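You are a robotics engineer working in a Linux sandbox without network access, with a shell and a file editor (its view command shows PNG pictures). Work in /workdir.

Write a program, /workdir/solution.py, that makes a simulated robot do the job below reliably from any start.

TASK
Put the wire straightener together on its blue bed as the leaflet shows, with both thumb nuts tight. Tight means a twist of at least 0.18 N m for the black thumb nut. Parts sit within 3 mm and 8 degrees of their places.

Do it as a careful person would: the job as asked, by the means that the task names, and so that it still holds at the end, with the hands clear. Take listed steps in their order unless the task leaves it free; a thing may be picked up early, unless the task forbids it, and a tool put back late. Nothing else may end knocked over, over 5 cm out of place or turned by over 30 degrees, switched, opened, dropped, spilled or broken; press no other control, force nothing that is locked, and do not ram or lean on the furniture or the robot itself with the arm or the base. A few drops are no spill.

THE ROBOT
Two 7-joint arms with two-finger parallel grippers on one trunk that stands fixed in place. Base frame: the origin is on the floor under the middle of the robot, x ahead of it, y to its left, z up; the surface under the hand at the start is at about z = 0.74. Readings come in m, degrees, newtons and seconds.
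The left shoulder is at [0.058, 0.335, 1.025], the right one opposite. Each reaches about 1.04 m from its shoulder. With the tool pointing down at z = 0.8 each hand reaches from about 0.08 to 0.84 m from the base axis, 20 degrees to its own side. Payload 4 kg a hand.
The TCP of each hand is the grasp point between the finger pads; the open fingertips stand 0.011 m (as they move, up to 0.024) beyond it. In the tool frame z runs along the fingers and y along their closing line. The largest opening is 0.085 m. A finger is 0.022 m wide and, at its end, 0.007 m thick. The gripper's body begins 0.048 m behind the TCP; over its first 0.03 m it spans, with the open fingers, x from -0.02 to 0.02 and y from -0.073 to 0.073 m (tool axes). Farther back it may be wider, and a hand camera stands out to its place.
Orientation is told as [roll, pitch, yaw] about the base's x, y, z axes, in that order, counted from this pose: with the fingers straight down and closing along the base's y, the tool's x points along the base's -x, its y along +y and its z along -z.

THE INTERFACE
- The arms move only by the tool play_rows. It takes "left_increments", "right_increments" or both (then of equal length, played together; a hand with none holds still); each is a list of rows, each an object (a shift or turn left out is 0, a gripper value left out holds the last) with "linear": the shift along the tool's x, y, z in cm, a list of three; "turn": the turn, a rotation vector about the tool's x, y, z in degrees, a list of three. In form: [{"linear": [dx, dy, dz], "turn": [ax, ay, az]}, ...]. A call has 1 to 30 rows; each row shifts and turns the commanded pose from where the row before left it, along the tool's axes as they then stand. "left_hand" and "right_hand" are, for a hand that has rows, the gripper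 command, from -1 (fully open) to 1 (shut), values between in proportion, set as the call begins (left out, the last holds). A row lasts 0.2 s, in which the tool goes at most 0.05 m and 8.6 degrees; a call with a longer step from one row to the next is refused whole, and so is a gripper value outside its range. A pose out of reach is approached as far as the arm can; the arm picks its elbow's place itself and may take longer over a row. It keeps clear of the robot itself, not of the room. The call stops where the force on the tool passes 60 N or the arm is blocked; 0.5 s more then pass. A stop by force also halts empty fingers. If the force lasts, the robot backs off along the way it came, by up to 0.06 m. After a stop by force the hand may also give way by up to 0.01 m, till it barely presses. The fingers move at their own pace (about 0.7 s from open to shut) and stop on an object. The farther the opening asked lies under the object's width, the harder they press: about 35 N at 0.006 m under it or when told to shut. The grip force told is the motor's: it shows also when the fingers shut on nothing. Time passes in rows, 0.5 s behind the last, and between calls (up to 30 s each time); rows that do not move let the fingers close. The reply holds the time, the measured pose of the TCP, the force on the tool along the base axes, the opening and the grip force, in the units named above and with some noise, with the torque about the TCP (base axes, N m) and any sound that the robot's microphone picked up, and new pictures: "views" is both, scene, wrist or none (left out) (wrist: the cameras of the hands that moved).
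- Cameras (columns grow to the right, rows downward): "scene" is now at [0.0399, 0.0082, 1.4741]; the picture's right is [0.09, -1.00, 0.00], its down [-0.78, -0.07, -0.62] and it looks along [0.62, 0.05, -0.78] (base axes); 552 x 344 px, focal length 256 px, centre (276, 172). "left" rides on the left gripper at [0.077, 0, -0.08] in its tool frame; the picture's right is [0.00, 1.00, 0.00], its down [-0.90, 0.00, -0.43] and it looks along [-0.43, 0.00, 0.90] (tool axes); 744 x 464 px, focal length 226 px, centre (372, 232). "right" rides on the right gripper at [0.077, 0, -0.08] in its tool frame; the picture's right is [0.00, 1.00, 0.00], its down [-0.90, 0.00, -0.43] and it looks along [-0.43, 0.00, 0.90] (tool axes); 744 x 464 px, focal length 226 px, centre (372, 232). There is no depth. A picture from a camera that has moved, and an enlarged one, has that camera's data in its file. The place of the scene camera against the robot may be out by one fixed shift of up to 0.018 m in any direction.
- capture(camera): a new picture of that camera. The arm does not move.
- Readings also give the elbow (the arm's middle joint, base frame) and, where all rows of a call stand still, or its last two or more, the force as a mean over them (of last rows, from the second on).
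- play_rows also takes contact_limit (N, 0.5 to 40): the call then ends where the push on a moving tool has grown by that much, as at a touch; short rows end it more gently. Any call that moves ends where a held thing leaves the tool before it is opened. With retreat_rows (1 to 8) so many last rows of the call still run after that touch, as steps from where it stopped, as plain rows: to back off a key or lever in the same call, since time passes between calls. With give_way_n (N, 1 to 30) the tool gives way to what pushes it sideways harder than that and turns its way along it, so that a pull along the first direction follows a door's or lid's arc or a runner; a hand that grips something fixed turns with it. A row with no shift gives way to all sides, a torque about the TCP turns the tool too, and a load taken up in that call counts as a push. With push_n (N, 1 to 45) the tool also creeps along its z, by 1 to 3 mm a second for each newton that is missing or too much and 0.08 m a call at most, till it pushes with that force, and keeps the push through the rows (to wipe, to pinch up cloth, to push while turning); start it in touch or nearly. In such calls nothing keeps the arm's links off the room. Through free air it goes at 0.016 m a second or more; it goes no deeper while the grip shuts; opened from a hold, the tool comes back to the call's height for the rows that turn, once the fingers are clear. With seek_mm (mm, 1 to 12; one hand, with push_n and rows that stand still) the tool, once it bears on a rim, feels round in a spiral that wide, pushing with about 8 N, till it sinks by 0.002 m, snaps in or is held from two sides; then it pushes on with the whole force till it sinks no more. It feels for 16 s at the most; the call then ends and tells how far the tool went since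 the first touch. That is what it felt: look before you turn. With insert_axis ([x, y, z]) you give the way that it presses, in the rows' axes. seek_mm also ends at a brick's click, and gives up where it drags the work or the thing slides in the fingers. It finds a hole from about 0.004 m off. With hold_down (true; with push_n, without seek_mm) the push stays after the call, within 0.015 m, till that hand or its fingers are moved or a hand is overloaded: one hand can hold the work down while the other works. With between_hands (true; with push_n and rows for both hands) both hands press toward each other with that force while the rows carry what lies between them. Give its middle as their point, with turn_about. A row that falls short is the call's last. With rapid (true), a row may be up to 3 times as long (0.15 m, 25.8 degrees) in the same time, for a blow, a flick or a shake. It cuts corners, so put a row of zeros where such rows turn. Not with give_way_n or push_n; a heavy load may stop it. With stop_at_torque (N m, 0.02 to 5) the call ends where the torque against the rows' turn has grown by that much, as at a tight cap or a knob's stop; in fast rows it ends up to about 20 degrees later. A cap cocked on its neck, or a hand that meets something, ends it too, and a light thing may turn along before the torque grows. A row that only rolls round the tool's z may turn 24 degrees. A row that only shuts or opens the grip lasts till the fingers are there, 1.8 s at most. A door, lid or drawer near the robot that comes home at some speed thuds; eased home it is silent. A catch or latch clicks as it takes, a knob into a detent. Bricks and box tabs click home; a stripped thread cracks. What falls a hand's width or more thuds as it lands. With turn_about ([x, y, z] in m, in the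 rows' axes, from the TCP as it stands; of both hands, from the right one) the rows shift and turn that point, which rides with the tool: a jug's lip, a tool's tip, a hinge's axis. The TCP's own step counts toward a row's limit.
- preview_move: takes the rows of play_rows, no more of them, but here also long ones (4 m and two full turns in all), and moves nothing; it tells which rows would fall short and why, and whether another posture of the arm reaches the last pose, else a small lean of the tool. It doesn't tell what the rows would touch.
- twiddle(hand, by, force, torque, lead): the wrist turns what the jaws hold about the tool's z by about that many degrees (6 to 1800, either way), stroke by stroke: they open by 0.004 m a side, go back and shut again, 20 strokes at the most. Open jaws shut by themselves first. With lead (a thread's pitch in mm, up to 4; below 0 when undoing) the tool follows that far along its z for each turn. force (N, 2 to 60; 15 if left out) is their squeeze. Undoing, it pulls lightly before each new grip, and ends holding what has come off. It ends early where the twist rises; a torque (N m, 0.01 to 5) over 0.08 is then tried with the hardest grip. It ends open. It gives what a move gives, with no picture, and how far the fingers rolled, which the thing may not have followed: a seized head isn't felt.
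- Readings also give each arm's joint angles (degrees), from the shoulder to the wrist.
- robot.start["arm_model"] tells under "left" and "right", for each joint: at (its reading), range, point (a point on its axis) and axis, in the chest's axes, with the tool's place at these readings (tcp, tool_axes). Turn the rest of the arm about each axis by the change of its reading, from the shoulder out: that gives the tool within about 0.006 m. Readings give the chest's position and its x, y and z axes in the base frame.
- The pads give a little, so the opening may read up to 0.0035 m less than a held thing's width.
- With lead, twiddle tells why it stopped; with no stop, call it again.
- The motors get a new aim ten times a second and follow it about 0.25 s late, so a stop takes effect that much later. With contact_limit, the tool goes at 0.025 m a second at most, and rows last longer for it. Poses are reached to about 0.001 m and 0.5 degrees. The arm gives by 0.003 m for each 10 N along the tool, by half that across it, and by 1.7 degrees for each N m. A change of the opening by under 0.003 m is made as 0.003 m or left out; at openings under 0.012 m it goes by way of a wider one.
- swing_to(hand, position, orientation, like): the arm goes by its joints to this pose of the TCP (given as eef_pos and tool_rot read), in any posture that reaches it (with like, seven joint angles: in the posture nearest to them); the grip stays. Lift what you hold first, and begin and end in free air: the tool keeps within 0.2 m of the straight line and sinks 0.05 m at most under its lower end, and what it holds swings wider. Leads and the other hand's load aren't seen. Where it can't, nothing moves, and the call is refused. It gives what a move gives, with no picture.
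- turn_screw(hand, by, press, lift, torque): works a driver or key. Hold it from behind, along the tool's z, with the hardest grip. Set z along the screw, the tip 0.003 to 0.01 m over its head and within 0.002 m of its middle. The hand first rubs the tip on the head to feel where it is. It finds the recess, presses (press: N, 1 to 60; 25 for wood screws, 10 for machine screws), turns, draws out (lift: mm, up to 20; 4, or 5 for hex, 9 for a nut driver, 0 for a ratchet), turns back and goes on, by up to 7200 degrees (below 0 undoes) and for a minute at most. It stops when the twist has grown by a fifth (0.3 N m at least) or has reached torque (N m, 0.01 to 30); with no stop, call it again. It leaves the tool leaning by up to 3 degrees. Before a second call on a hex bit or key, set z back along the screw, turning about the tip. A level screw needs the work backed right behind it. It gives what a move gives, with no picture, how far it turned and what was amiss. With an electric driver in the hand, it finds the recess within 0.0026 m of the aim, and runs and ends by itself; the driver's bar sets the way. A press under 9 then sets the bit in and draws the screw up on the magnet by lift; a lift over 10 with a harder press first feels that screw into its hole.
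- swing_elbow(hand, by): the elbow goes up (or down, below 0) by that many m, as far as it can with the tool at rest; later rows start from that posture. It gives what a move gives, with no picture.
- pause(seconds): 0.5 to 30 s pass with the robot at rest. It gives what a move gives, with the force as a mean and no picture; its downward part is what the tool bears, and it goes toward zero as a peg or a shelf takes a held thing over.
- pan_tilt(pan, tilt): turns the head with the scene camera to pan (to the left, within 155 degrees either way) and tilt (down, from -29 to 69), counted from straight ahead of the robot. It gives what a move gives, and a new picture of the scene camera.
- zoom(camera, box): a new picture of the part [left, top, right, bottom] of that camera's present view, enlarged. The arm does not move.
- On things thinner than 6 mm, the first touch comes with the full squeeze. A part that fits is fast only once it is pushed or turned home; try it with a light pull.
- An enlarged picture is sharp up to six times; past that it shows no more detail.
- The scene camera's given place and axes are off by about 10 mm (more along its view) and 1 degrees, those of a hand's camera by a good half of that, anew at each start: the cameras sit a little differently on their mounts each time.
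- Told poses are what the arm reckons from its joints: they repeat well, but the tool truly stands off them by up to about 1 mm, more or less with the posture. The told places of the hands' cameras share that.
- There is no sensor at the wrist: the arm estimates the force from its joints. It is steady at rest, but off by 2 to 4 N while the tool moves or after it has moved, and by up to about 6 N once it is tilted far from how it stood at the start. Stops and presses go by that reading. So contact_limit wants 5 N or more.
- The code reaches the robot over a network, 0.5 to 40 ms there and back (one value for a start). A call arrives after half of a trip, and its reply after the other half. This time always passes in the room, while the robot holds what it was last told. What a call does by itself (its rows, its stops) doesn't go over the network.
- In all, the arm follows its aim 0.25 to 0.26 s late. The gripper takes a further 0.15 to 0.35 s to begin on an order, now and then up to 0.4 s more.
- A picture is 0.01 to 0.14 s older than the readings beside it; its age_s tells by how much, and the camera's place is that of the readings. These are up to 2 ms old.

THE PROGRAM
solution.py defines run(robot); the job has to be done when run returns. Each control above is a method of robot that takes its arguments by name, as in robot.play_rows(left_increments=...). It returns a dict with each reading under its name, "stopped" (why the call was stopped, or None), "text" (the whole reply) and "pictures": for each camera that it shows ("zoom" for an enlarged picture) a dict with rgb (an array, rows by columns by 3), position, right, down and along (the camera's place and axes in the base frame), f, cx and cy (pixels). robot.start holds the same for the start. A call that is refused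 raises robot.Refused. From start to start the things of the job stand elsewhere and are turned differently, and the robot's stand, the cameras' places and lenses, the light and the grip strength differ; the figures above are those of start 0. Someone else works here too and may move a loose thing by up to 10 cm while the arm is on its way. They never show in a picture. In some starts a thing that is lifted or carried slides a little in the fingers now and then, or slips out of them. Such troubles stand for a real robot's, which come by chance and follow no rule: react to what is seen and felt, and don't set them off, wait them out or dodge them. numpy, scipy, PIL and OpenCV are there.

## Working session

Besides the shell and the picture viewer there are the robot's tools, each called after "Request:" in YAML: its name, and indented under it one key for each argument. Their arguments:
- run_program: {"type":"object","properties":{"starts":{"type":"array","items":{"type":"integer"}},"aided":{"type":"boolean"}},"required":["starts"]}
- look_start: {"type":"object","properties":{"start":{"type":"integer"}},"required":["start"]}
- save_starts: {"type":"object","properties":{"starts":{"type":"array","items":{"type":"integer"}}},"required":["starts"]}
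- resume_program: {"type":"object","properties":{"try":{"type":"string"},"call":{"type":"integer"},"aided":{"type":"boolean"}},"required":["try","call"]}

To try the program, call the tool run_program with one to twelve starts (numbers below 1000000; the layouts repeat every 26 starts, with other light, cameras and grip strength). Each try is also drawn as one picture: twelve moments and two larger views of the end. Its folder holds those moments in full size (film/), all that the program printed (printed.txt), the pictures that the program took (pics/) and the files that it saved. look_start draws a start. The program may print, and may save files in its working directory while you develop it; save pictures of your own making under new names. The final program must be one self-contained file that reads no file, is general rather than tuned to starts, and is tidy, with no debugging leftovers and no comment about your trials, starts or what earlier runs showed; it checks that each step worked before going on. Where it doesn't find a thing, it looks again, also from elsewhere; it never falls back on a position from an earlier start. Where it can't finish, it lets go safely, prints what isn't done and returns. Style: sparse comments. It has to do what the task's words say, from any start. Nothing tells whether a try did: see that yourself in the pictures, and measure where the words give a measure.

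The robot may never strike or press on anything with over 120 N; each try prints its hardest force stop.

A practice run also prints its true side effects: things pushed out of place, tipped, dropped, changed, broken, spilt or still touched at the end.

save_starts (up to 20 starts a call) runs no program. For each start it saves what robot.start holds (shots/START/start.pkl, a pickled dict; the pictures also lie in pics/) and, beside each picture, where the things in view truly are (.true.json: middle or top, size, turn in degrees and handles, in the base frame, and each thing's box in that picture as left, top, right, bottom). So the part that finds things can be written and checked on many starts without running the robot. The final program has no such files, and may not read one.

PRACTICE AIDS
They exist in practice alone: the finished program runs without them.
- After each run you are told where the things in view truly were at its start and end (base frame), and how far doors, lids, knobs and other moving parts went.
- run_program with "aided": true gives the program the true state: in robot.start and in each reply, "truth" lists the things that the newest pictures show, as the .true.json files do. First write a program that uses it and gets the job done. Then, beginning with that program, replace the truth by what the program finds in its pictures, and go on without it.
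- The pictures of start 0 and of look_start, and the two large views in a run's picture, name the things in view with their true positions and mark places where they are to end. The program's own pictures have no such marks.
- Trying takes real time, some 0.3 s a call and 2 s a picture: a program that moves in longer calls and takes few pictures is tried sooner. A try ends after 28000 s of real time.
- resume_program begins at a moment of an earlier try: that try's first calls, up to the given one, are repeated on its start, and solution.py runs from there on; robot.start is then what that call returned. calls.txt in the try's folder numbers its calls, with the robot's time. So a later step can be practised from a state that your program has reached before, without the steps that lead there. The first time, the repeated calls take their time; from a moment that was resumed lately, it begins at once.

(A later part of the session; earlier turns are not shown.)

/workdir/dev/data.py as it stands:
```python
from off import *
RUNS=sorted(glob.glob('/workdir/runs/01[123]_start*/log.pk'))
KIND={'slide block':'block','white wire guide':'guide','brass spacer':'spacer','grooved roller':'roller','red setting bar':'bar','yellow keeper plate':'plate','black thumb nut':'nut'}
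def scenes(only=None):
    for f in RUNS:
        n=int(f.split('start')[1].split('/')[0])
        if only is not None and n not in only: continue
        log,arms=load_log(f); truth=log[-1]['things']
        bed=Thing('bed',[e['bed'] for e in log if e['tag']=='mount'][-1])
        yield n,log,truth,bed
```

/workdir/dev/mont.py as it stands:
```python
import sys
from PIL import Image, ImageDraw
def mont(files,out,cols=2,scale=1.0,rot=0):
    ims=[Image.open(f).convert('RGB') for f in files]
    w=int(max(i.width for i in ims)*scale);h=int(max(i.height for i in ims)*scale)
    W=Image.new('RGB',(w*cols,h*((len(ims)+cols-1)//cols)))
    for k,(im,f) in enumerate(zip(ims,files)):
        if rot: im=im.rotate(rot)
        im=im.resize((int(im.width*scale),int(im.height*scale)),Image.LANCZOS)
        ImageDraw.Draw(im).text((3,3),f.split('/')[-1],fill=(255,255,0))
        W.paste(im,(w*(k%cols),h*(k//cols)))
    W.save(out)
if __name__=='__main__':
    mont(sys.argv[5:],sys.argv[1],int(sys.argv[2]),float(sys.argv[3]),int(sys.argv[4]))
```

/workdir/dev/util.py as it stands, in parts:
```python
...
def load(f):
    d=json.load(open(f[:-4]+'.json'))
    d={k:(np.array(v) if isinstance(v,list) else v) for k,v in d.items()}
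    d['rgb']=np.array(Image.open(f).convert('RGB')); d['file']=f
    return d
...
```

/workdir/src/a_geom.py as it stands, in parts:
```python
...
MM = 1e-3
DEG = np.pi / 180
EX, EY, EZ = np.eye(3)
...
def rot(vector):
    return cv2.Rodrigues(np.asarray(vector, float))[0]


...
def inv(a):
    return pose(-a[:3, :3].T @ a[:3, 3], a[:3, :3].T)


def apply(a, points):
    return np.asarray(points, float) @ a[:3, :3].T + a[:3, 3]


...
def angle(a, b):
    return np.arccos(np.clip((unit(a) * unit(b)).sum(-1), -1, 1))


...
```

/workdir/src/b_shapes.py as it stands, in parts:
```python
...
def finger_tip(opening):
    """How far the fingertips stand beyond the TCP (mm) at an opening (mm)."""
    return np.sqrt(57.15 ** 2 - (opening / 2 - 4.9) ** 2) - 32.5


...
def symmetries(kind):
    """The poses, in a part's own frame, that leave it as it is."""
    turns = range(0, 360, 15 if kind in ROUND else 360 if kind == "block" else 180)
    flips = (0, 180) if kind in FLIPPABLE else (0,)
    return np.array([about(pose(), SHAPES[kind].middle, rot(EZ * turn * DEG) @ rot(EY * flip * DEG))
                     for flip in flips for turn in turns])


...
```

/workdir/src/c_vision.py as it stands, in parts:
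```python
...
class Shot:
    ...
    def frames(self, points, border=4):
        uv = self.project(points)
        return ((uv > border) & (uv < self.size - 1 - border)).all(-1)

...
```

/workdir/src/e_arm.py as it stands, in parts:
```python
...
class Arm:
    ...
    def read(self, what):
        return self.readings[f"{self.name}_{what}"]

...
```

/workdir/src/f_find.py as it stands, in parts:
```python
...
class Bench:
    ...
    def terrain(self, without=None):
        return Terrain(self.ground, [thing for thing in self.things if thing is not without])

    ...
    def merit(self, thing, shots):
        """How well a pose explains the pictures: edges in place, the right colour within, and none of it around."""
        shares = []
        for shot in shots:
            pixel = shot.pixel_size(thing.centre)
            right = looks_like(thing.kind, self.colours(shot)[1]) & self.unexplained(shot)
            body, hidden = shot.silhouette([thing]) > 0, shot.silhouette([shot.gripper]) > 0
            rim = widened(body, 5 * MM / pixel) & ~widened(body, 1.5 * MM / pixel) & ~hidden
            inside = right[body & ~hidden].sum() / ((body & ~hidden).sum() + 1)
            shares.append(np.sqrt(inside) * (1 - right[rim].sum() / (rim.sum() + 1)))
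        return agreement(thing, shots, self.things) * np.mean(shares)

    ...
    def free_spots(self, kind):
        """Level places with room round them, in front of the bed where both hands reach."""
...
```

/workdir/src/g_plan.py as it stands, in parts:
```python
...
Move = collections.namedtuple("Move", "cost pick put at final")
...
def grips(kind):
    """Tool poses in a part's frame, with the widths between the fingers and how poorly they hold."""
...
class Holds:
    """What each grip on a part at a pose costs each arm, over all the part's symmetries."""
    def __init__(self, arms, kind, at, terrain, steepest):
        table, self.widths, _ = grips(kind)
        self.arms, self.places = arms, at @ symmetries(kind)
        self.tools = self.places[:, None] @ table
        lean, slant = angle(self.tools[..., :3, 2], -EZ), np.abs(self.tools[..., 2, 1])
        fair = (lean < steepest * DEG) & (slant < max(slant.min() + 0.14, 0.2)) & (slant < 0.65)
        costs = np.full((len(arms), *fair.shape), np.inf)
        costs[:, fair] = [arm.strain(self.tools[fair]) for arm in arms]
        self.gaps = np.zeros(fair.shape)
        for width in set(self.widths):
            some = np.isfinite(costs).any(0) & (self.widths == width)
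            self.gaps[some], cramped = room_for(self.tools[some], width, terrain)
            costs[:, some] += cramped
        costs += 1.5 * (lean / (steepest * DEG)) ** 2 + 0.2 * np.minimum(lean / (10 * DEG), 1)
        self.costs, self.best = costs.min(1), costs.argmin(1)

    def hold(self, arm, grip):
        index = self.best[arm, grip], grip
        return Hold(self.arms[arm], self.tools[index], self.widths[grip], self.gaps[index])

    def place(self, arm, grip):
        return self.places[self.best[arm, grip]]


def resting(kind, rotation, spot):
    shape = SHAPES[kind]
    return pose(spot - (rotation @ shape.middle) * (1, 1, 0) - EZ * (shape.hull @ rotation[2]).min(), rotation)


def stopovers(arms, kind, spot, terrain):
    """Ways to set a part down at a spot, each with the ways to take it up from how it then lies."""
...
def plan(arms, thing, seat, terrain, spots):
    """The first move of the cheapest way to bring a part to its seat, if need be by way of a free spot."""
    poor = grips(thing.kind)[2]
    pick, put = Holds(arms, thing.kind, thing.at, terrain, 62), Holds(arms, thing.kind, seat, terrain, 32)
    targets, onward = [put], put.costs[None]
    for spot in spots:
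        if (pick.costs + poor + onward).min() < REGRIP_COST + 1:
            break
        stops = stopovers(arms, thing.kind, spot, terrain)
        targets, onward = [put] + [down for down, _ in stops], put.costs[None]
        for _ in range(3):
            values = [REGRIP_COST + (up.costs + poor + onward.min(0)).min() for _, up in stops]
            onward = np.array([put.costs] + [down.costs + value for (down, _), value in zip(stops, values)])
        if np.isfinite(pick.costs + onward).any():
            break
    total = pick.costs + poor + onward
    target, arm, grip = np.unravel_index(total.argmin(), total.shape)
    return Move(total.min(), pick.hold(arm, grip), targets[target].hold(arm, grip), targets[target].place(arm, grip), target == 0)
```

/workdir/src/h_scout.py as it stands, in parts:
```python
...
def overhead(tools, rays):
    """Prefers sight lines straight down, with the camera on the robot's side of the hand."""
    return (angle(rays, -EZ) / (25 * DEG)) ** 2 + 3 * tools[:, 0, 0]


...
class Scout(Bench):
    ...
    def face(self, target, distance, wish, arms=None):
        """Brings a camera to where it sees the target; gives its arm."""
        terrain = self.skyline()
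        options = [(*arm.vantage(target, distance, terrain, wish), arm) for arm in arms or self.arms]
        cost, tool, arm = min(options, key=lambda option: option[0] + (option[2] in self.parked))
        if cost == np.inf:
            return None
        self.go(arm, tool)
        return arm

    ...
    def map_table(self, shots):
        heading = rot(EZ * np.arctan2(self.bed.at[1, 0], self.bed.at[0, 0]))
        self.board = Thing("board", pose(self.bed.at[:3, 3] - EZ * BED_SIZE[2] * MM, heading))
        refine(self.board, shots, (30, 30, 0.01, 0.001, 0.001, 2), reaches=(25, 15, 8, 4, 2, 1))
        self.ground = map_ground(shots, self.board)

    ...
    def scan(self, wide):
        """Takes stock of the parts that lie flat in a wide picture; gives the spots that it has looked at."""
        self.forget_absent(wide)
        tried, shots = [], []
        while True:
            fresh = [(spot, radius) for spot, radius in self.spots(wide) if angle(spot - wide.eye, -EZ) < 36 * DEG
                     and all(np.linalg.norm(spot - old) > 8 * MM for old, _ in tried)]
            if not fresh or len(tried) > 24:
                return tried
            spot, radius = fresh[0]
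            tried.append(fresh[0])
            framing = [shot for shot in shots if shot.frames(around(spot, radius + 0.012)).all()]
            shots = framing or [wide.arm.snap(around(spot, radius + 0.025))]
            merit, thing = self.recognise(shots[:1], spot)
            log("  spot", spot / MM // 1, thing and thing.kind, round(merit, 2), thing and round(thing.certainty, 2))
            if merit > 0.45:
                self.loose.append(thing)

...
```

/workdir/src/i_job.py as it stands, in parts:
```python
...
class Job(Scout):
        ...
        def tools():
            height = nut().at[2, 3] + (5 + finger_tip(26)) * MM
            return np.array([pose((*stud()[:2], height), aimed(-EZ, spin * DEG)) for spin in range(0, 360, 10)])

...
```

```bash
cd /workdir && ls runs/013_start1/pics | grep -v "json\|zoom" | sed -n 4,12p | tr '\n' ' '; cd runs/013_start1/pics; python3 /workdir/dev/mont.py /tmp/m.png 3 0.66 0 $(ls *_left.png *_right.png | sort | sed -n 4,12p)
```

```text
004_right.png 046_left.png 056_left.png 064_left.png 070_left.png 075_left.png 077_left.png 081_left.png 087_right.png 
```

View /tmp/m.png

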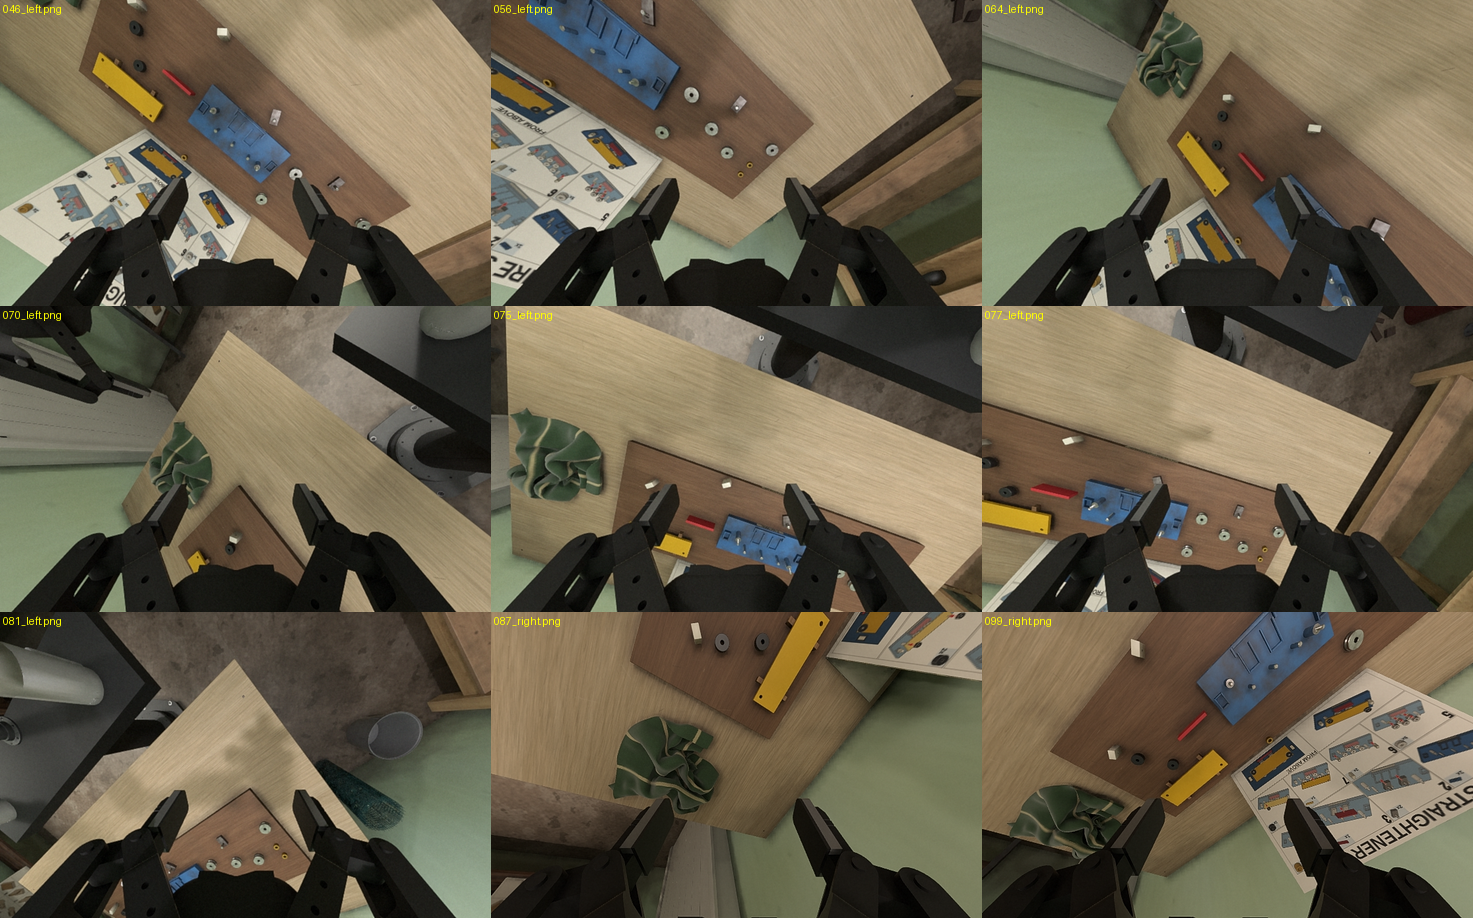

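```bash
cd /workdir && python3 - <<'E'
p='/workdir/src/g_plan.py'; s=open(p).read()
s=s.replace('''    return Move(total.min(), pick.hold(arm, grip), targets[target].hold(arm, grip), targets[target].place(arm, grip), target == 0)
''','''    pick, put = pick.hold(arm, grip), targets[target].hold(arm, grip)
    return Move(total.min(), pick, put, put.tool @ inv(pick.tool) @ thing.at, target == 0)
''')
s=s.replace('''
    def place(self, arm, grip):
        return self.places[self.best[arm, grip]]
''','')
s=s.replace('''        self.arms, self.places = arms, at @ symmetries(kind)
        self.tools = self.places[:, None] @ table
''','''        self.arms, self.tools = arms, (at @ symmetries(kind))[:, None] @ table
''')
open(p,'w').write(s)
p='/workdir/src/h_scout.py'; s=open(p).read()
s=s.replace("(angle(rays, -EZ) / (25 * DEG)) ** 2 + 3 * tools[:, 0, 0]","(angle(rays, -EZ) / (15 * DEG)) ** 2 + 5 * tools[:, 0, 0]")
s=s.replace("option[0] + (option[2] in self.parked))","option[0] + 0.5 * (option[2] in self.parked))")
s=s.replace("< 36 * DEG","< 42 * DEG")
open(p,'w').write(s)
p='/workdir/src/f_find.py'; s=open(p).read()
s=s.replace('''            shares.append(np.sqrt(inside) * (1 - right[rim].sum() / (rim.sum() + 1)))
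''','''            framed = np.clip(2 * shot.frames(apply(thing.at, thing.shape.points)).mean() - 0.5, 0, 1)
            shares.append(framed * np.sqrt(inside) * (1 - right[rim].sum() / (rim.sum() + 1)))
''')
open(p,'w').write(s)
E
cd dev; cat > e9.py <<'E'
from data import *
for n,lg,truth,bed in scenes((0,)):
    J=Job(types.SimpleNamespace(start=pickle.load(open(f'/workdir/shots/{n}/start.pkl','rb'))))
    J.bed=bed; J.map_table([e['shot'] for e in lg if e['tag']=='wide'])
T=J.terrain(); k='spacer'
at=resting(k,rot(EZ*.3)@rot(EY*np.pi/2),np.array([.5,-.068,J.board.at[2,3]]))
H=Holds(J.arms,k,at,T,62); tb=grips(k)[0]
pitch=np.round(np.arctan2(-tb[:,0,2],-tb[:,2,2])/DEG); loc=np.array([inv(t)[:3,3]+inv(t)[:3,:3]@[0,0,.005] for t in tb])/MM
ok=np.isfinite(H.costs).any(0)
print(sorted(set((int(p),round(l[0],1),round(finger_tip(16)-l[2])) for p,l in zip(pitch[ok],loc[ok]) if abs(p)<70)))
for d,u in stopovers(J.arms,k,J.free_spots(k)[0],T)[7:9]:
    ok=np.isfinite(d.costs).any(0); print(sorted(set((int(p),round(l[0],1),round(finger_tip(16)-l[2])) for p,l in zip(pitch[ok],loc[ok]) if abs(p)>=50)))
E
python3 e9.py | sed 's/np.float64//g'
```

```text
[(-60, (-9.0), 3), (-60, (-9.0), 4), (-60, (-9.0), 5), (-60, (-9.0), 6), (-60, (-6.0), 1), (-60, (-6.0), 2), (-60, (-6.0), 3), (-60, (-6.0), 4), (-60, (-6.0), 5), (-60, (-3.7), 1), (-60, (-3.7), 2), (-60, (-3.7), 3), (-60, (0.0), 1), (-51, (-9.0), 3), (-51, (-9.0), 4), (-51, (-9.0), 5), (-51, (-9.0), 6), (-51, (-6.0), 1), (-51, (-6.0), 2), (-51, (-6.0), 3), (-51, (-6.0), 4), (-51, (-6.0), 5), (-51, (-3.7), 1), (-51, (-3.7), 2), (-51, (-3.7), 3), (-39, (-9.0), 3), (-39, (-9.0), 4), (-39, (-9.0), 5), (-39, (-9.0), 6), (-39, (-9.0), 8), (-39, (-6.0), 1), (-39, (-6.0), 2), (-39, (-6.0), 3), (-39, (-6.0), 4), (-39, (-6.0), 5), (-39, (-3.7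), 1), (-39, (-3.7), 2), (-30, (-9.0), 3), (-30, (-9.0), 4), (-30, (-9.0), 5), (-30, (-9.0), 6), (-30, (-9.0), 8), (-30, (-9.0), 10), (-30, (-6.0), 1), (-30, (-6.0), 2), (-30, (-6.0), 3), (-30, (-6.0), 4), (-30, (-6.0), 5), (-30, (-3.7), 1), (39, (3.7), 1), (39, (3.7), 2), (39, (6.0), 1), (39, (6.0), 2), (39, (6.0), 3), (39, (6.0), 4), (39, (6.0), 5), (39, (9.0), 3), (39, (9.0), 4), (39, (9.0), 5), (39, (9.0), 6), (39, (9.0), 8), (51, (3.7), 1), (51, (3.7), 2), (51, (3.7), 3), (51, (6.0), 1), (51, (6.0), 2), (51, (6.0), 3), (51, (6.0), 4), (51, (6.0), 5), (51, (9.0), 3), (51, (9.0), 4), (51, (9.0), 5), (51, (9.0), 6), (60, (-0.0), 1), (60, (3.7), 1), (60, (3.7), 2), (60, (3.7), 3), (60, (6.0), 1), (60, (6.0), 2), (60, (6.0), 3), (60, (6.0), 4), (60, (6.0), 5), (60, (9.0), 3), (60, (9.0), 4), (60, (9.0), 5), (60, (9.0), 6)]
[(-70, (3.7), 1), (-70, (3.7), 2), (-70, (3.7), 3), (-70, (6.0), 1), (-70, (6.0), 2), (-70, (6.0), 3), (-70, (6.0), 4), (-70, (6.0), 5), (-70, (9.0), 1), (-70, (9.0), 2), (-70, (9.0), 3), (-70, (9.0), 4), (-70, (9.0), 5), (-70, (9.0), 6), (-60, (0.0), 1), (-60, (3.7), 1), (-60, (3.7), 2), (-60, (3.7), 3), (-60, (3.7), 4), (-60, (6.0), 1), (-60, (6.0), 2), (-60, (6.0), 3), (-60, (6.0), 4), (-60, (6.0), 5), (-60, (9.0), 1), (-60, (9.0), 2), (-60, (9.0), 3), (-60, (9.0), 4), (-60, (9.0), 5), (-60, (9.0), 6), (-51, (-6.0), 1), (-51, (-3.7), 1), (-51, (0.0), 1), (-51, (-0.0), 2), (-51, (-0.0), 3), (-51, (3.7), 1), (-51, (3.7), 2), (-51, (3.7), 3), (-51, (3.7), 4), (-51, (6.0), 1), (-51, (6.0), 2), (-51, (6.0), 3), (-51, (6.0), 4), (-51, (6.0), 5), (-51, (9.0), 1), (-51, (9.0), 2), (-51, (9.0), 3), (-51, (9.0), 4), (-51, (9.0), 5), (-51, (9.0), 6), (51, (-9.0), 1), (51, (-9.0), 2), (51, (-9.0), 3), (51, (-9.0), 4), (51, (-9.0), 5), (51, (-9.0), 6), (51, (-6.0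), 1), (51, (-6.0), 2), (51, (-6.0), 3), (51, (-6.0), 4), (51, (-6.0), 5), (51, (-3.7), 1), (51, (-3.7), 2), (51, (-3.7), 3), (51, (-3.7), 4), (51, (0.0), 1), (51, (0.0), 2), (51, (0.0), 3), (51, (3.7), 1), (51, (6.0), 1), (60, (-9.0), 1), (60, (-9.0), 2), (60, (-9.0), 3), (60, (-9.0), 4), (60, (-9.0), 5), (60, (-9.0), 6), (60, (-6.0), 1), (60, (-6.0), 2), (60, (-6.0), 3), (60, (-6.0), 4), (60, (-6.0), 5), (60, (-3.7), 1), (60, (-3.7), 2), (60, (-3.7), 3), (60, (-3.7), 4), (60, (-0.0), 1), (70, (-9.0), 1), (70, (-9.0), 2), (70, (-9.0), 3), (70, (-9.0), 4), (70, (-9.0), 5), (70, (-9.0), 6), (70, (-6.0), 1), (70, (-6.0), 2), (70, (-6.0), 3), (70, (-6.0), 4), (70, (-6.0), 5), (70, (-3.7), 1), (70, (-3.7), 2), (70, (-3.7), 3), (80, (-9.0), 1), (80, (-9.0), 2), (80, (-9.0), 3), (80, (-9.0), 4), (80, (-9.0), 5), (80, (-9.0), 6), (80, (-9.0), 8), (80, (-6.0), 1), (80, (-6.0), 2), (80, (-6.0), 3), (80, (-6.0), 4), (80, (-6.0), 5), (80, (-3.7), 1), (80, (-3.7), 2)]
[(-70, (3.7), 1), (-70, (3.7), 2), (-70, (3.7), 3), (-70, (6.0), 1), (-70, (6.0), 2), (-70, (6.0), 3), (-70, (6.0), 4), (-70, (6.0), 5), (-70, (9.0), 1), (-70, (9.0), 2), (-70, (9.0), 3), (-70, (9.0), 4), (-70, (9.0), 5), (-70, (9.0), 6), (-60, (0.0), 1), (-60, (3.7), 1), (-60, (3.7), 2), (-60, (3.7), 3), (-60, (3.7), 4), (-60, (6.0), 1), (-60, (6.0), 2), (-60, (6.0), 3), (-60, (6.0), 4), (-60, (6.0), 5), (-60, (9.0), 1), (-60, (9.0), 2), (-60, (9.0), 3), (-60, (9.0), 4), (-60, (9.0), 5), (-60, (9.0), 6), (-51, (-6.0), 1), (-51, (-3.7), 1), (-51, (0.0), 1), (-51, (-0.0), 2), (-51, (-0.0), 3), (-51, (3.7), 1), (-51, (3.7), 2), (-51, (3.7), 3), (-51, (3.7), 4), (-51, (6.0), 1), (-51, (6.0), 2), (-51, (6.0), 3), (-51, (6.0), 4), (-51, (6.0), 5), (-51, (9.0), 1), (-51, (9.0), 2), (-51, (9.0), 3), (-51, (9.0), 4), (-51, (9.0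), 5), (-51, (9.0), 6), (51, (-9.0), 1), (51, (-9.0), 2), (51, (-9.0), 3), (51, (-9.0), 4), (51, (-9.0), 5), (51, (-9.0), 6), (51, (-6.0), 1), (51, (-6.0), 2), (51, (-6.0), 3), (51, (-6.0), 4), (51, (-6.0), 5), (51, (-3.7), 1), (51, (-3.7), 2), (51, (-3.7), 3), (51, (-3.7), 4), (51, (0.0), 1), (51, (0.0), 2), (51, (0.0), 3), (51, (3.7), 1), (51, (6.0), 1), (60, (-9.0), 1), (60, (-9.0), 2), (60, (-9.0), 3), (60, (-9.0), 4), (60, (-9.0), 5), (60, (-9.0), 6), (60, (-6.0), 1), (60, (-6.0), 2), (60, (-6.0), 3), (60, (-6.0), 4), (60, (-6.0), 5), (60, (-3.7), 1), (60, (-3.7), 2), (60, (-3.7), 3), (60, (-3.7), 4), (60, (-0.0), 1), (70, (-9.0), 1), (70, (-9.0), 2), (70, (-9.0), 3), (70, (-9.0), 4), (70, (-9.0), 5), (70, (-9.0), 6), (70, (-6.0), 1), (70, (-6.0), 2), (70, (-6.0), 3), (70, (-6.0), 4), (70, (-6.0), 5), (70, (-3.7), 1), (70, (-3.7), 2), (70, (-3.7), 3), (80, (-9.0), 1), (80, (-9.0), 2), (80, (-9.0), 3), (80, (-9.0), 4), (80, (-9.0), 5), (80, (-9.0), 6), (80, (-9.0), 8), (80, (-6.0), 1), (80, (-6.0), 2), (80, (-6.0), 3), (80, (-6.0), 4), (80, (-6.0), 5), (80, (-3.7), 1), (80, (-3.7), 2)]
```

```bash
cd /workdir; cat build.sh; wc -l src/*.py; ls runs | tail -20; ls dev
```

```text
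#!/bin/bash
cd /workdir; cat src/[a-y]_*.py "$@" > solution.py; python3 -c "import ast;ast.parse(open('solution.py').read())"
  183 src/a_geom.py
  163 src/b_shapes.py
  244 src/c_vision.py
   64 src/d_terrain.py
  167 src/e_arm.py
  236 src/f_find.py
  144 src/g_plan.py
  186 src/h_scout.py
  273 src/i_job.py
 1660 total
005_start0
006_start0
007_start1
008_start12
009_start38
009_start64
009_start90
010_start1
011_start11
011_start8
012_start0
012_start10
012_start2
012_start3
012_start4
012_start5
012_start6
012_start9
013_start1
013_start7
ba.py
ba5.npy
base0.py
bed.pk
chroma.py
data.py
e1.py
e2.py
e3.py
e4.py
e5.py
e6.py
e7.py
e8.py
e9.py
fitlib.py
mL.npy
mbed.py
mgrip.py
mont.py
mparts.py
off.py
ortho.py
t_data.py
t_look.py
t_mech.py
t_survey.py
util.py
xsec.py
```

```bash
cd /workdir; cat src/a_geom.py src/b_shapes.py
```

```text
"""Assembles the wire straightener on its blue bed, step by step as the leaflet shows.

Poses are 4x4 matrices in metres; the shapes of the parts are written in millimetres.
"""
import collections
import copy
import functools
import itertools

import cv2
import numpy as np
from scipy.optimize import least_squares
from scipy.spatial.transform import Rotation

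MM = 1e-3
DEG = np.pi / 180
EX, EY, EZ = np.eye(3)
HANDS = ("left", "right")
def log(*a): print(*[np.round(np.asarray(x, float), 2).tolist() if isinstance(x, (np.ndarray, np.floating, float)) else x for x in a], file=open('log.txt', 'a'))


# ---------------------------------------------------------------- geometry

def rot(vector):
    return cv2.Rodrigues(np.asarray(vector, float))[0]


def rotvec(matrix):
    return Rotation.from_matrix(matrix[:3, :3]).as_rotvec()


def pose(position=(0, 0, 0), rotation=None):
    out = np.eye(4)
    out[:3, 3] = position
    if rotation is not None:
        out[:3, :3] = rotation
    return out


def inv(a):
    return pose(-a[:3, :3].T @ a[:3, 3], a[:3, :3].T)


def apply(a, points):
    return np.asarray(points, float) @ a[:3, :3].T + a[:3, 3]


def shifted(a, offset):
    return pose(a[:3, 3] + offset, a[:3, :3])


def nudged(a, twist):
    """Shifts a pose by twist[:3] and turns it by twist[3:] about its own origin."""
    return pose(a[:3, 3] + twist[:3], rot(twist[3:6]) @ a[:3, :3])


def about(a, point, rotation):
    """Turns a pose about a point."""
    return pose(point + rotation @ (a[:3, 3] - point), rotation @ a[:3, :3])


def unit(v):
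    return v / (np.linalg.norm(v, axis=-1, keepdims=True) + 1e-12)


def angle(a, b):
    return np.arccos(np.clip((unit(a) * unit(b)).sum(-1), -1, 1))


def turn_between(a, b):
    return np.arccos(np.clip(((a[..., :3, :3] * b[..., :3, :3]).sum((-1, -2)) - 1) / 2, -1, 1))


def align(a, b):
    """The least rotation that takes direction a to direction b."""
    axis = np.cross(a, b)
    if np.linalg.norm(axis) < 1e-6:
        axis = np.cross(a, EX if abs(unit(a)[0]) < 0.9 else EY)
    return rot(unit(axis) * angle(a, b))


def wrap(a):
    return (a + np.pi) % (2 * np.pi) - np.pi


# ---------------------------------------------------------------- shapes

class Shape:
    """A solid of boxes and upright cylinders, with the edges that a camera can see on it."""

    def __init__(self, spacing=1.5):
        self.spacing = spacing
        self.boxes = np.zeros((0, 6))
        self.cylinders = np.zeros((0, 5))
        self.barrels = np.zeros((0, 4))
        self.points = np.zeros((0, 3))
        self.tangents = np.zeros((0, 3))
        self.pieces = []

    def hull(self):
        return np.vstack(self.pieces)

    def middle(self):
        return (self.hull.min(0) + self.hull.max(0)) / 2

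    def radius(self):
        return np.linalg.norm(self.hull - self.middle, axis=1).max()

    def _steps(self, length, least=2):
        n = max(least, int(round(length / self.spacing)))
        return (np.arange(n) + 0.5) / n

    def _edge(self, points, tangents):
        self.points = np.vstack([self.points, points * MM])
        self.tangents = np.vstack([self.tangents, np.broadcast_to(tangents, points.shape)])

    def line(self, a, b):
        a, b = np.array(a, float), np.array(b, float)
        self._edge(a + np.outer(0.04 + 0.92 * self._steps(np.linalg.norm(b - a)), b - a), unit(b - a))

    def ring(self, centre, radius, u=EX, v=EY):
        t = 2 * np.pi * self._steps(2 * np.pi * radius, 16)[:, None]
        self._edge(centre + radius * (np.cos(t) * u + np.sin(t) * v), np.cos(t) * v - np.sin(t) * u)

    def box(self, a, b, edges=True, round_off=0.0):
        low, high = np.minimum(a, b) + round_off, np.maximum(a, b) - round_off
        self.boxes = np.vstack([self.boxes, np.r_[low + high, high - low] * MM / 2])
        corners = np.array(list(itertools.product(*zip(low, high))), float)
        self.pieces.append(corners * MM)
        for p, q in itertools.combinations(corners, 2):
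            if edges and np.count_nonzero(p - q) == 1:
                self.line(p, q)

    def cylinder(self, x, y, radius, bottom, top, sides=True):
        self.cylinders = np.vstack([self.cylinders, np.array([x, y, radius, bottom, top]) * MM])
        t = np.arange(48) * np.pi / 12
        self.pieces.append(np.c_[x + radius * np.cos(t), y + radius * np.sin(t), np.repeat([bottom, top], 24)] * MM)
        if sides:
            z = bottom + (top - bottom) * self._steps(top - bottom)
            self.barrels = np.vstack([self.barrels, np.c_[x + 0 * z, y + 0 * z, z, radius + 0 * z] * MM])

    def hides(self, points, eye, grow):
        """Which lines of sight from the points to the eye pass through the solid, grown by a margin."""
        p, d = points[:, None], (eye - points)[:, None] + 1e-12
        half = self.boxes[:, 3:] + grow
        a, b = (self.boxes[:, :3] - half - p) / d, (self.boxes[:, :3] + half - p) / d
        hidden = (np.maximum(np.minimum(a, b).max(2), 0) < np.minimum(np.maximum(a, b).min(2), 1)).any(1)
        c = self.cylinders
        if len(c):
            off, flat = p[..., :2] - c[:, :2], d[..., :2]
            square = (flat ** 2).sum(2)
            mid = -(off * flat).sum(2) / square
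            span = np.sqrt(np.maximum(mid ** 2 - ((off ** 2).sum(2) - (c[:, 2] + grow) ** 2) / square, 0))
            a, b = (c[:, 3] - grow - p[..., 2]) / d[..., 2], (c[:, 4] + grow - p[..., 2]) / d[..., 2]
            enter = np.maximum(np.maximum(mid - span, np.minimum(a, b)), 0)
            hidden |= (enter < np.minimum(np.minimum(mid + span, np.maximum(a, b)), 1)).any(1)
        return hidden

    def edges(self, eye):
        """Points on all edges and on the outlines of the cylinders as seen from the eye, with their tangents."""
        b = self.barrels
        toward = eye[:2] - b[:, :2]
        lean = np.arccos(np.minimum(b[:, 3] / (np.linalg.norm(toward, axis=1) + 1e-9), 1))
        t = np.arctan2(toward[:, 1], toward[:, 0])
        sides = [b[:, :3] + b[:, 3:] * np.c_[np.cos(a), np.sin(a), 0 * a] for a in (t - lean, t + lean)]
        return np.vstack([self.points] + sides), np.vstack([self.tangents, np.tile(EZ, (2 * len(b), 1))])

    def shows(self, points, tangents, eye):
        return ~self.hides(points, eye, -0.06 * MM) & (np.abs((unit(eye - points) * tangents).sum(1)) < 0.95)

    def distance(self, points):
        p, c = points[:, None], self.cylinders
        round_gap = np.stack([np.linalg.norm(p[..., :2] - c[:, :2], axis=2) - c[:, 2],
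                              np.maximum(c[:, 3] - p[..., 2], p[..., 2] - c[:, 4])], 2)
        best = np.full(len(points), np.inf)
        for gap in (np.abs(p - self.boxes[:, :3]) - self.boxes[:, 3:], round_gap):
            if gap.size:
                signed = np.linalg.norm(np.maximum(gap, 0), axis=2) + np.minimum(gap.max(2), 0)
                best = np.minimum(best, signed.min(1))
        return best


def add_pin(shape, x, y, radius, bottom, top, chamfer):
    shape.cylinder(x, y, radius, bottom, top - chamfer)
    shape.cylinder(x, y, radius - chamfer, top - chamfer, top, sides=False)
    for z, r in ((top, radius - chamfer), (top - chamfer, radius), (bottom, radius)):
        shape.ring((x, y, z), r)


def add_wall(shape, a, b, outward, thickness, height, chamfer):
    a, b, outward = (np.r_[v, 0.0] for v in (a, b, outward))
    shape.box(a, b + outward * thickness + EZ * (height - chamfer), edges=False)
    shape.box(a + outward * chamfer, b + outward * thickness + EZ * height, edges=False)
    for out, z in ((0, 0), (0, height - chamfer), (chamfer, height), (thickness, height), (thickness, 0)):
        shape.line(a + outward * out + EZ * z, b + outward * out + EZ * z)


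def add_bush(shape, radius, bottom, top, bore, ends=(-1, 1), chamfer=0.6):
    """A chamfered disc on the z axis, with the mouth of its bore at the given ends."""
    shape.cylinder(0, 0, radius, bottom + chamfer, top - chamfer)
    shape.cylinder(0, 0, radius - chamfer, bottom, top, sides=False)
    for end, z in ((-1, bottom), (1, top)):
        shape.ring((0, 0, z - end * chamfer), radius)
        if end in ends:
            shape.ring((0, 0, z), radius - chamfer)
            shape.ring((0, 0, z - 0.05 * end * chamfer), bore)


BOARD_SIZE, BED_SIZE = np.array([320, 880, 18]), np.array([112, 250, 17.5])
PINS = [(17, -50), (17, 0), (17, 50)]
POSTS = [(-17, -81), (17, 81)]
POST_TOP, STUD_TOP = 26.5, 42.5


def pins_shape():
    s = Shape(3)
    for x, y in PINS:
        add_pin(s, x, y, 3.97, 0, 26.1, 1.2)
    for x, y in POSTS:
        s.cylinder(x, y, 6.97, 0, POST_TOP)
        s.cylinder(x, y, 3, POST_TOP, STUD_TOP - 1)
        for z, r in ((0, 6.97), (POST_TOP, 6.97), (STUD_TOP, 2)):
            s.ring((x, y, z), r)
    return s


def bed_shape():
    """The bed's frame lies in the middle of its top face; x points from the bar's slot to the fixed pins."""
    s = pins_shape()
    s.box(BED_SIZE * (-0.5, -0.5, -1), BED_SIZE * (0.5, 0.5, 0), round_off=0.35)
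    for side, j in itertools.product((-1, 1), repeat=2):
        add_wall(s, (-41.3, 25 * side + 10.45 * j), (-4.7, 25 * side + 10.45 * j), (0, j), 3.1, 5, 1)
        add_wall(s, (-10.3, 110 * side + 6.35 * j), (10.3, 110 * side + 6.35 * j), (0, j), 3.1, 9, 1.2)
        add_wall(s, (10.3 * j, 110 * side - 6.35), (10.3 * j, 110 * side + 6.35), (j, 0), 3.1, 9, 1.2)
    for side in (-1, 1):
        add_wall(s, (-4.7, 25 * side - 10.45), (-4.7, 25 * side + 10.45), (1, 0), 3.1, 5, 1)
        add_wall(s, (-49.2, 40.45 * side), (-37.6, 40.45 * side), (0, side), 4.05, 6, 1)
    add_wall(s, (-49.2, -40.45), (-49.2, 40.45), (-1, 0), 4.05, 6, 1)
    return s


def part_shapes():
    """Each part's frame lies in the middle of its underside, with z up as it is fitted."""
    s = {name: Shape(1.2) for name in ("block", "spacer", "roller", "guide", "nut")}
    s.update(bar=Shape(2.5), plate=Shape(4))
    s["block"].box((-18, -10, 0), (18, 10, 10), round_off=0.22)
    add_pin(s["block"], 6.2, 0, 3.97, 9.8, 26, 1.2)
    s["bar"].box((-3.5, -40, 0), (3.5, 40, 26), round_off=0.12)
    add_bush(s["spacer"], 7.97, 0, 10, 4.55)
    add_bush(s["roller"], 15.95, 0, 5, 4.55, ends=(-1,))
    add_bush(s["roller"], 15.95, 9, 14, 4.55, ends=(1,))
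    s["roller"].cylinder(0, 0, 13.5, 5, 9, sides=False)
    s["guide"].box((-10, -6, 0), (10, 6, 30), round_off=0.22)
    add_bush(s["nut"], 12.96, 3.6, 16, 3.6, ends=(1,))
    add_bush(s["nut"], 8, 0, 4.2, 3.5, ends=(-1,))
    s["plate"].box((-27.95, -93.9, 0), (27.95, 93.9, 6))
    for side in (-1, 1):
        s["guide"].ring((0, 5.78 * side, 17), 1.9, EX, EZ)
    for (x, y), z in itertools.product(POSTS, (0, 6)):
        s["plate"].ring((x, y, z), 3.65)
    return s


def finger_tip(opening):
    """How far the fingertips stand beyond the TCP (mm) at an opening (mm)."""
    return np.sqrt(57.15 ** 2 - (opening / 2 - 4.9) ** 2) - 32.5


def gripper_shape(opening):
    """The first four boxes are the fingers; the last two hold the camera."""
    s, half, tip = Shape(), opening / 2, finger_tip(opening)
    for x, y0, y1, z0, z1 in ((11, half, half + 7.2, tip - 37.5, tip),
                              (7.5, half + 7, half + 12.3, tip - 38, tip - 4.5),
                              (19.5, half, half + 14, tip - 52, tip - 37),
                              (14, half + 14, half + 31, tip - 56, tip - 42),
                              (19.5, max(half - 17, 0), min(half + 42, 74), -55, tip - 52)):
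        for side in (-1, 1):
            s.box((-x, side * y0, z0), (x, side * y1, z1), edges=False)
    for low, high in (((-20, -74, -100), (20, 74, -48)), ((-60, -21, -124), (-20, 21, -83)),
                      ((-39, -39, -200), (39, 39, -98)), ((36, -14, -126), (96, 14, -84)),
                      ((30, -49, -175), (74, 49, -132))):
        s.box(low, high, edges=False)
    return s


def skin(boxes, spacing):
    points = []
    for box in boxes:
        steps = [np.linspace(-1, 1, int(np.ceil(2 * half / (spacing * MM))) + 1) for half in box[3:]]
        grid = np.stack(np.meshgrid(*steps), -1).reshape(-1, 3)
        points.append(box[:3] + box[3:] * grid[np.abs(grid).max(1) == 1])
    return np.vstack(points)


@functools.cache
def gripper_skin(opening):
    """Points all over the fingers, and over the rest of the gripper."""
    boxes = gripper_shape(opening).boxes
    return skin(boxes[:4], 5), skin(boxes[4:], 16)


def slab(size):
    """A box whose frame lies in the middle of its top face."""
    s = Shape(8)
    s.box(np.multiply(size, (-0.5, -0.5, -1)), np.multiply(size, (0.5, 0.5, 0)))
    return s


SHAPES = dict(part_shapes(), bed=bed_shape(), pins=pins_shape(), board=slab(BOARD_SIZE), support=slab((80, 13, 12)))
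ROUND = ("spacer", "roller", "nut")
FLIPPABLE = ("spacer", "roller", "bar")


@functools.cache
def symmetries(kind):
    """The poses, in a part's own frame, that leave it as it is."""
    turns = range(0, 360, 15 if kind in ROUND else 360 if kind == "block" else 180)
    flips = (0, 180) if kind in FLIPPABLE else (0,)
    return np.array([about(pose(), SHAPES[kind].middle, rot(EZ * turn * DEG) @ rot(EY * flip * DEG))
                     for flip in flips for turn in turns])


class Thing:
    def __init__(self, kind, at, shape=None, tumbled=False):
        self.kind, self.at, self.shape = kind, at, shape or SHAPES[kind]
        self.tumbled, self.certainty = tumbled, 0.0

    @property
    def centre(self):
        return apply(self.at, self.shape.middle)

    @property
    def hull(self):
        return apply(self.at, self.shape.hull)

    def hides(self, points, eye, grow=0.5 * MM):
        rays = unit(points - eye)
        off = self.centre - eye
        near = off @ off - (rays @ off) ** 2 < (self.shape.radius + 2 * grow) ** 2
        if near.any():
            back = inv(self.at)
            near[near] = self.shape.hides(apply(back, points[near]), apply(back, eye), grow)
        return near
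```

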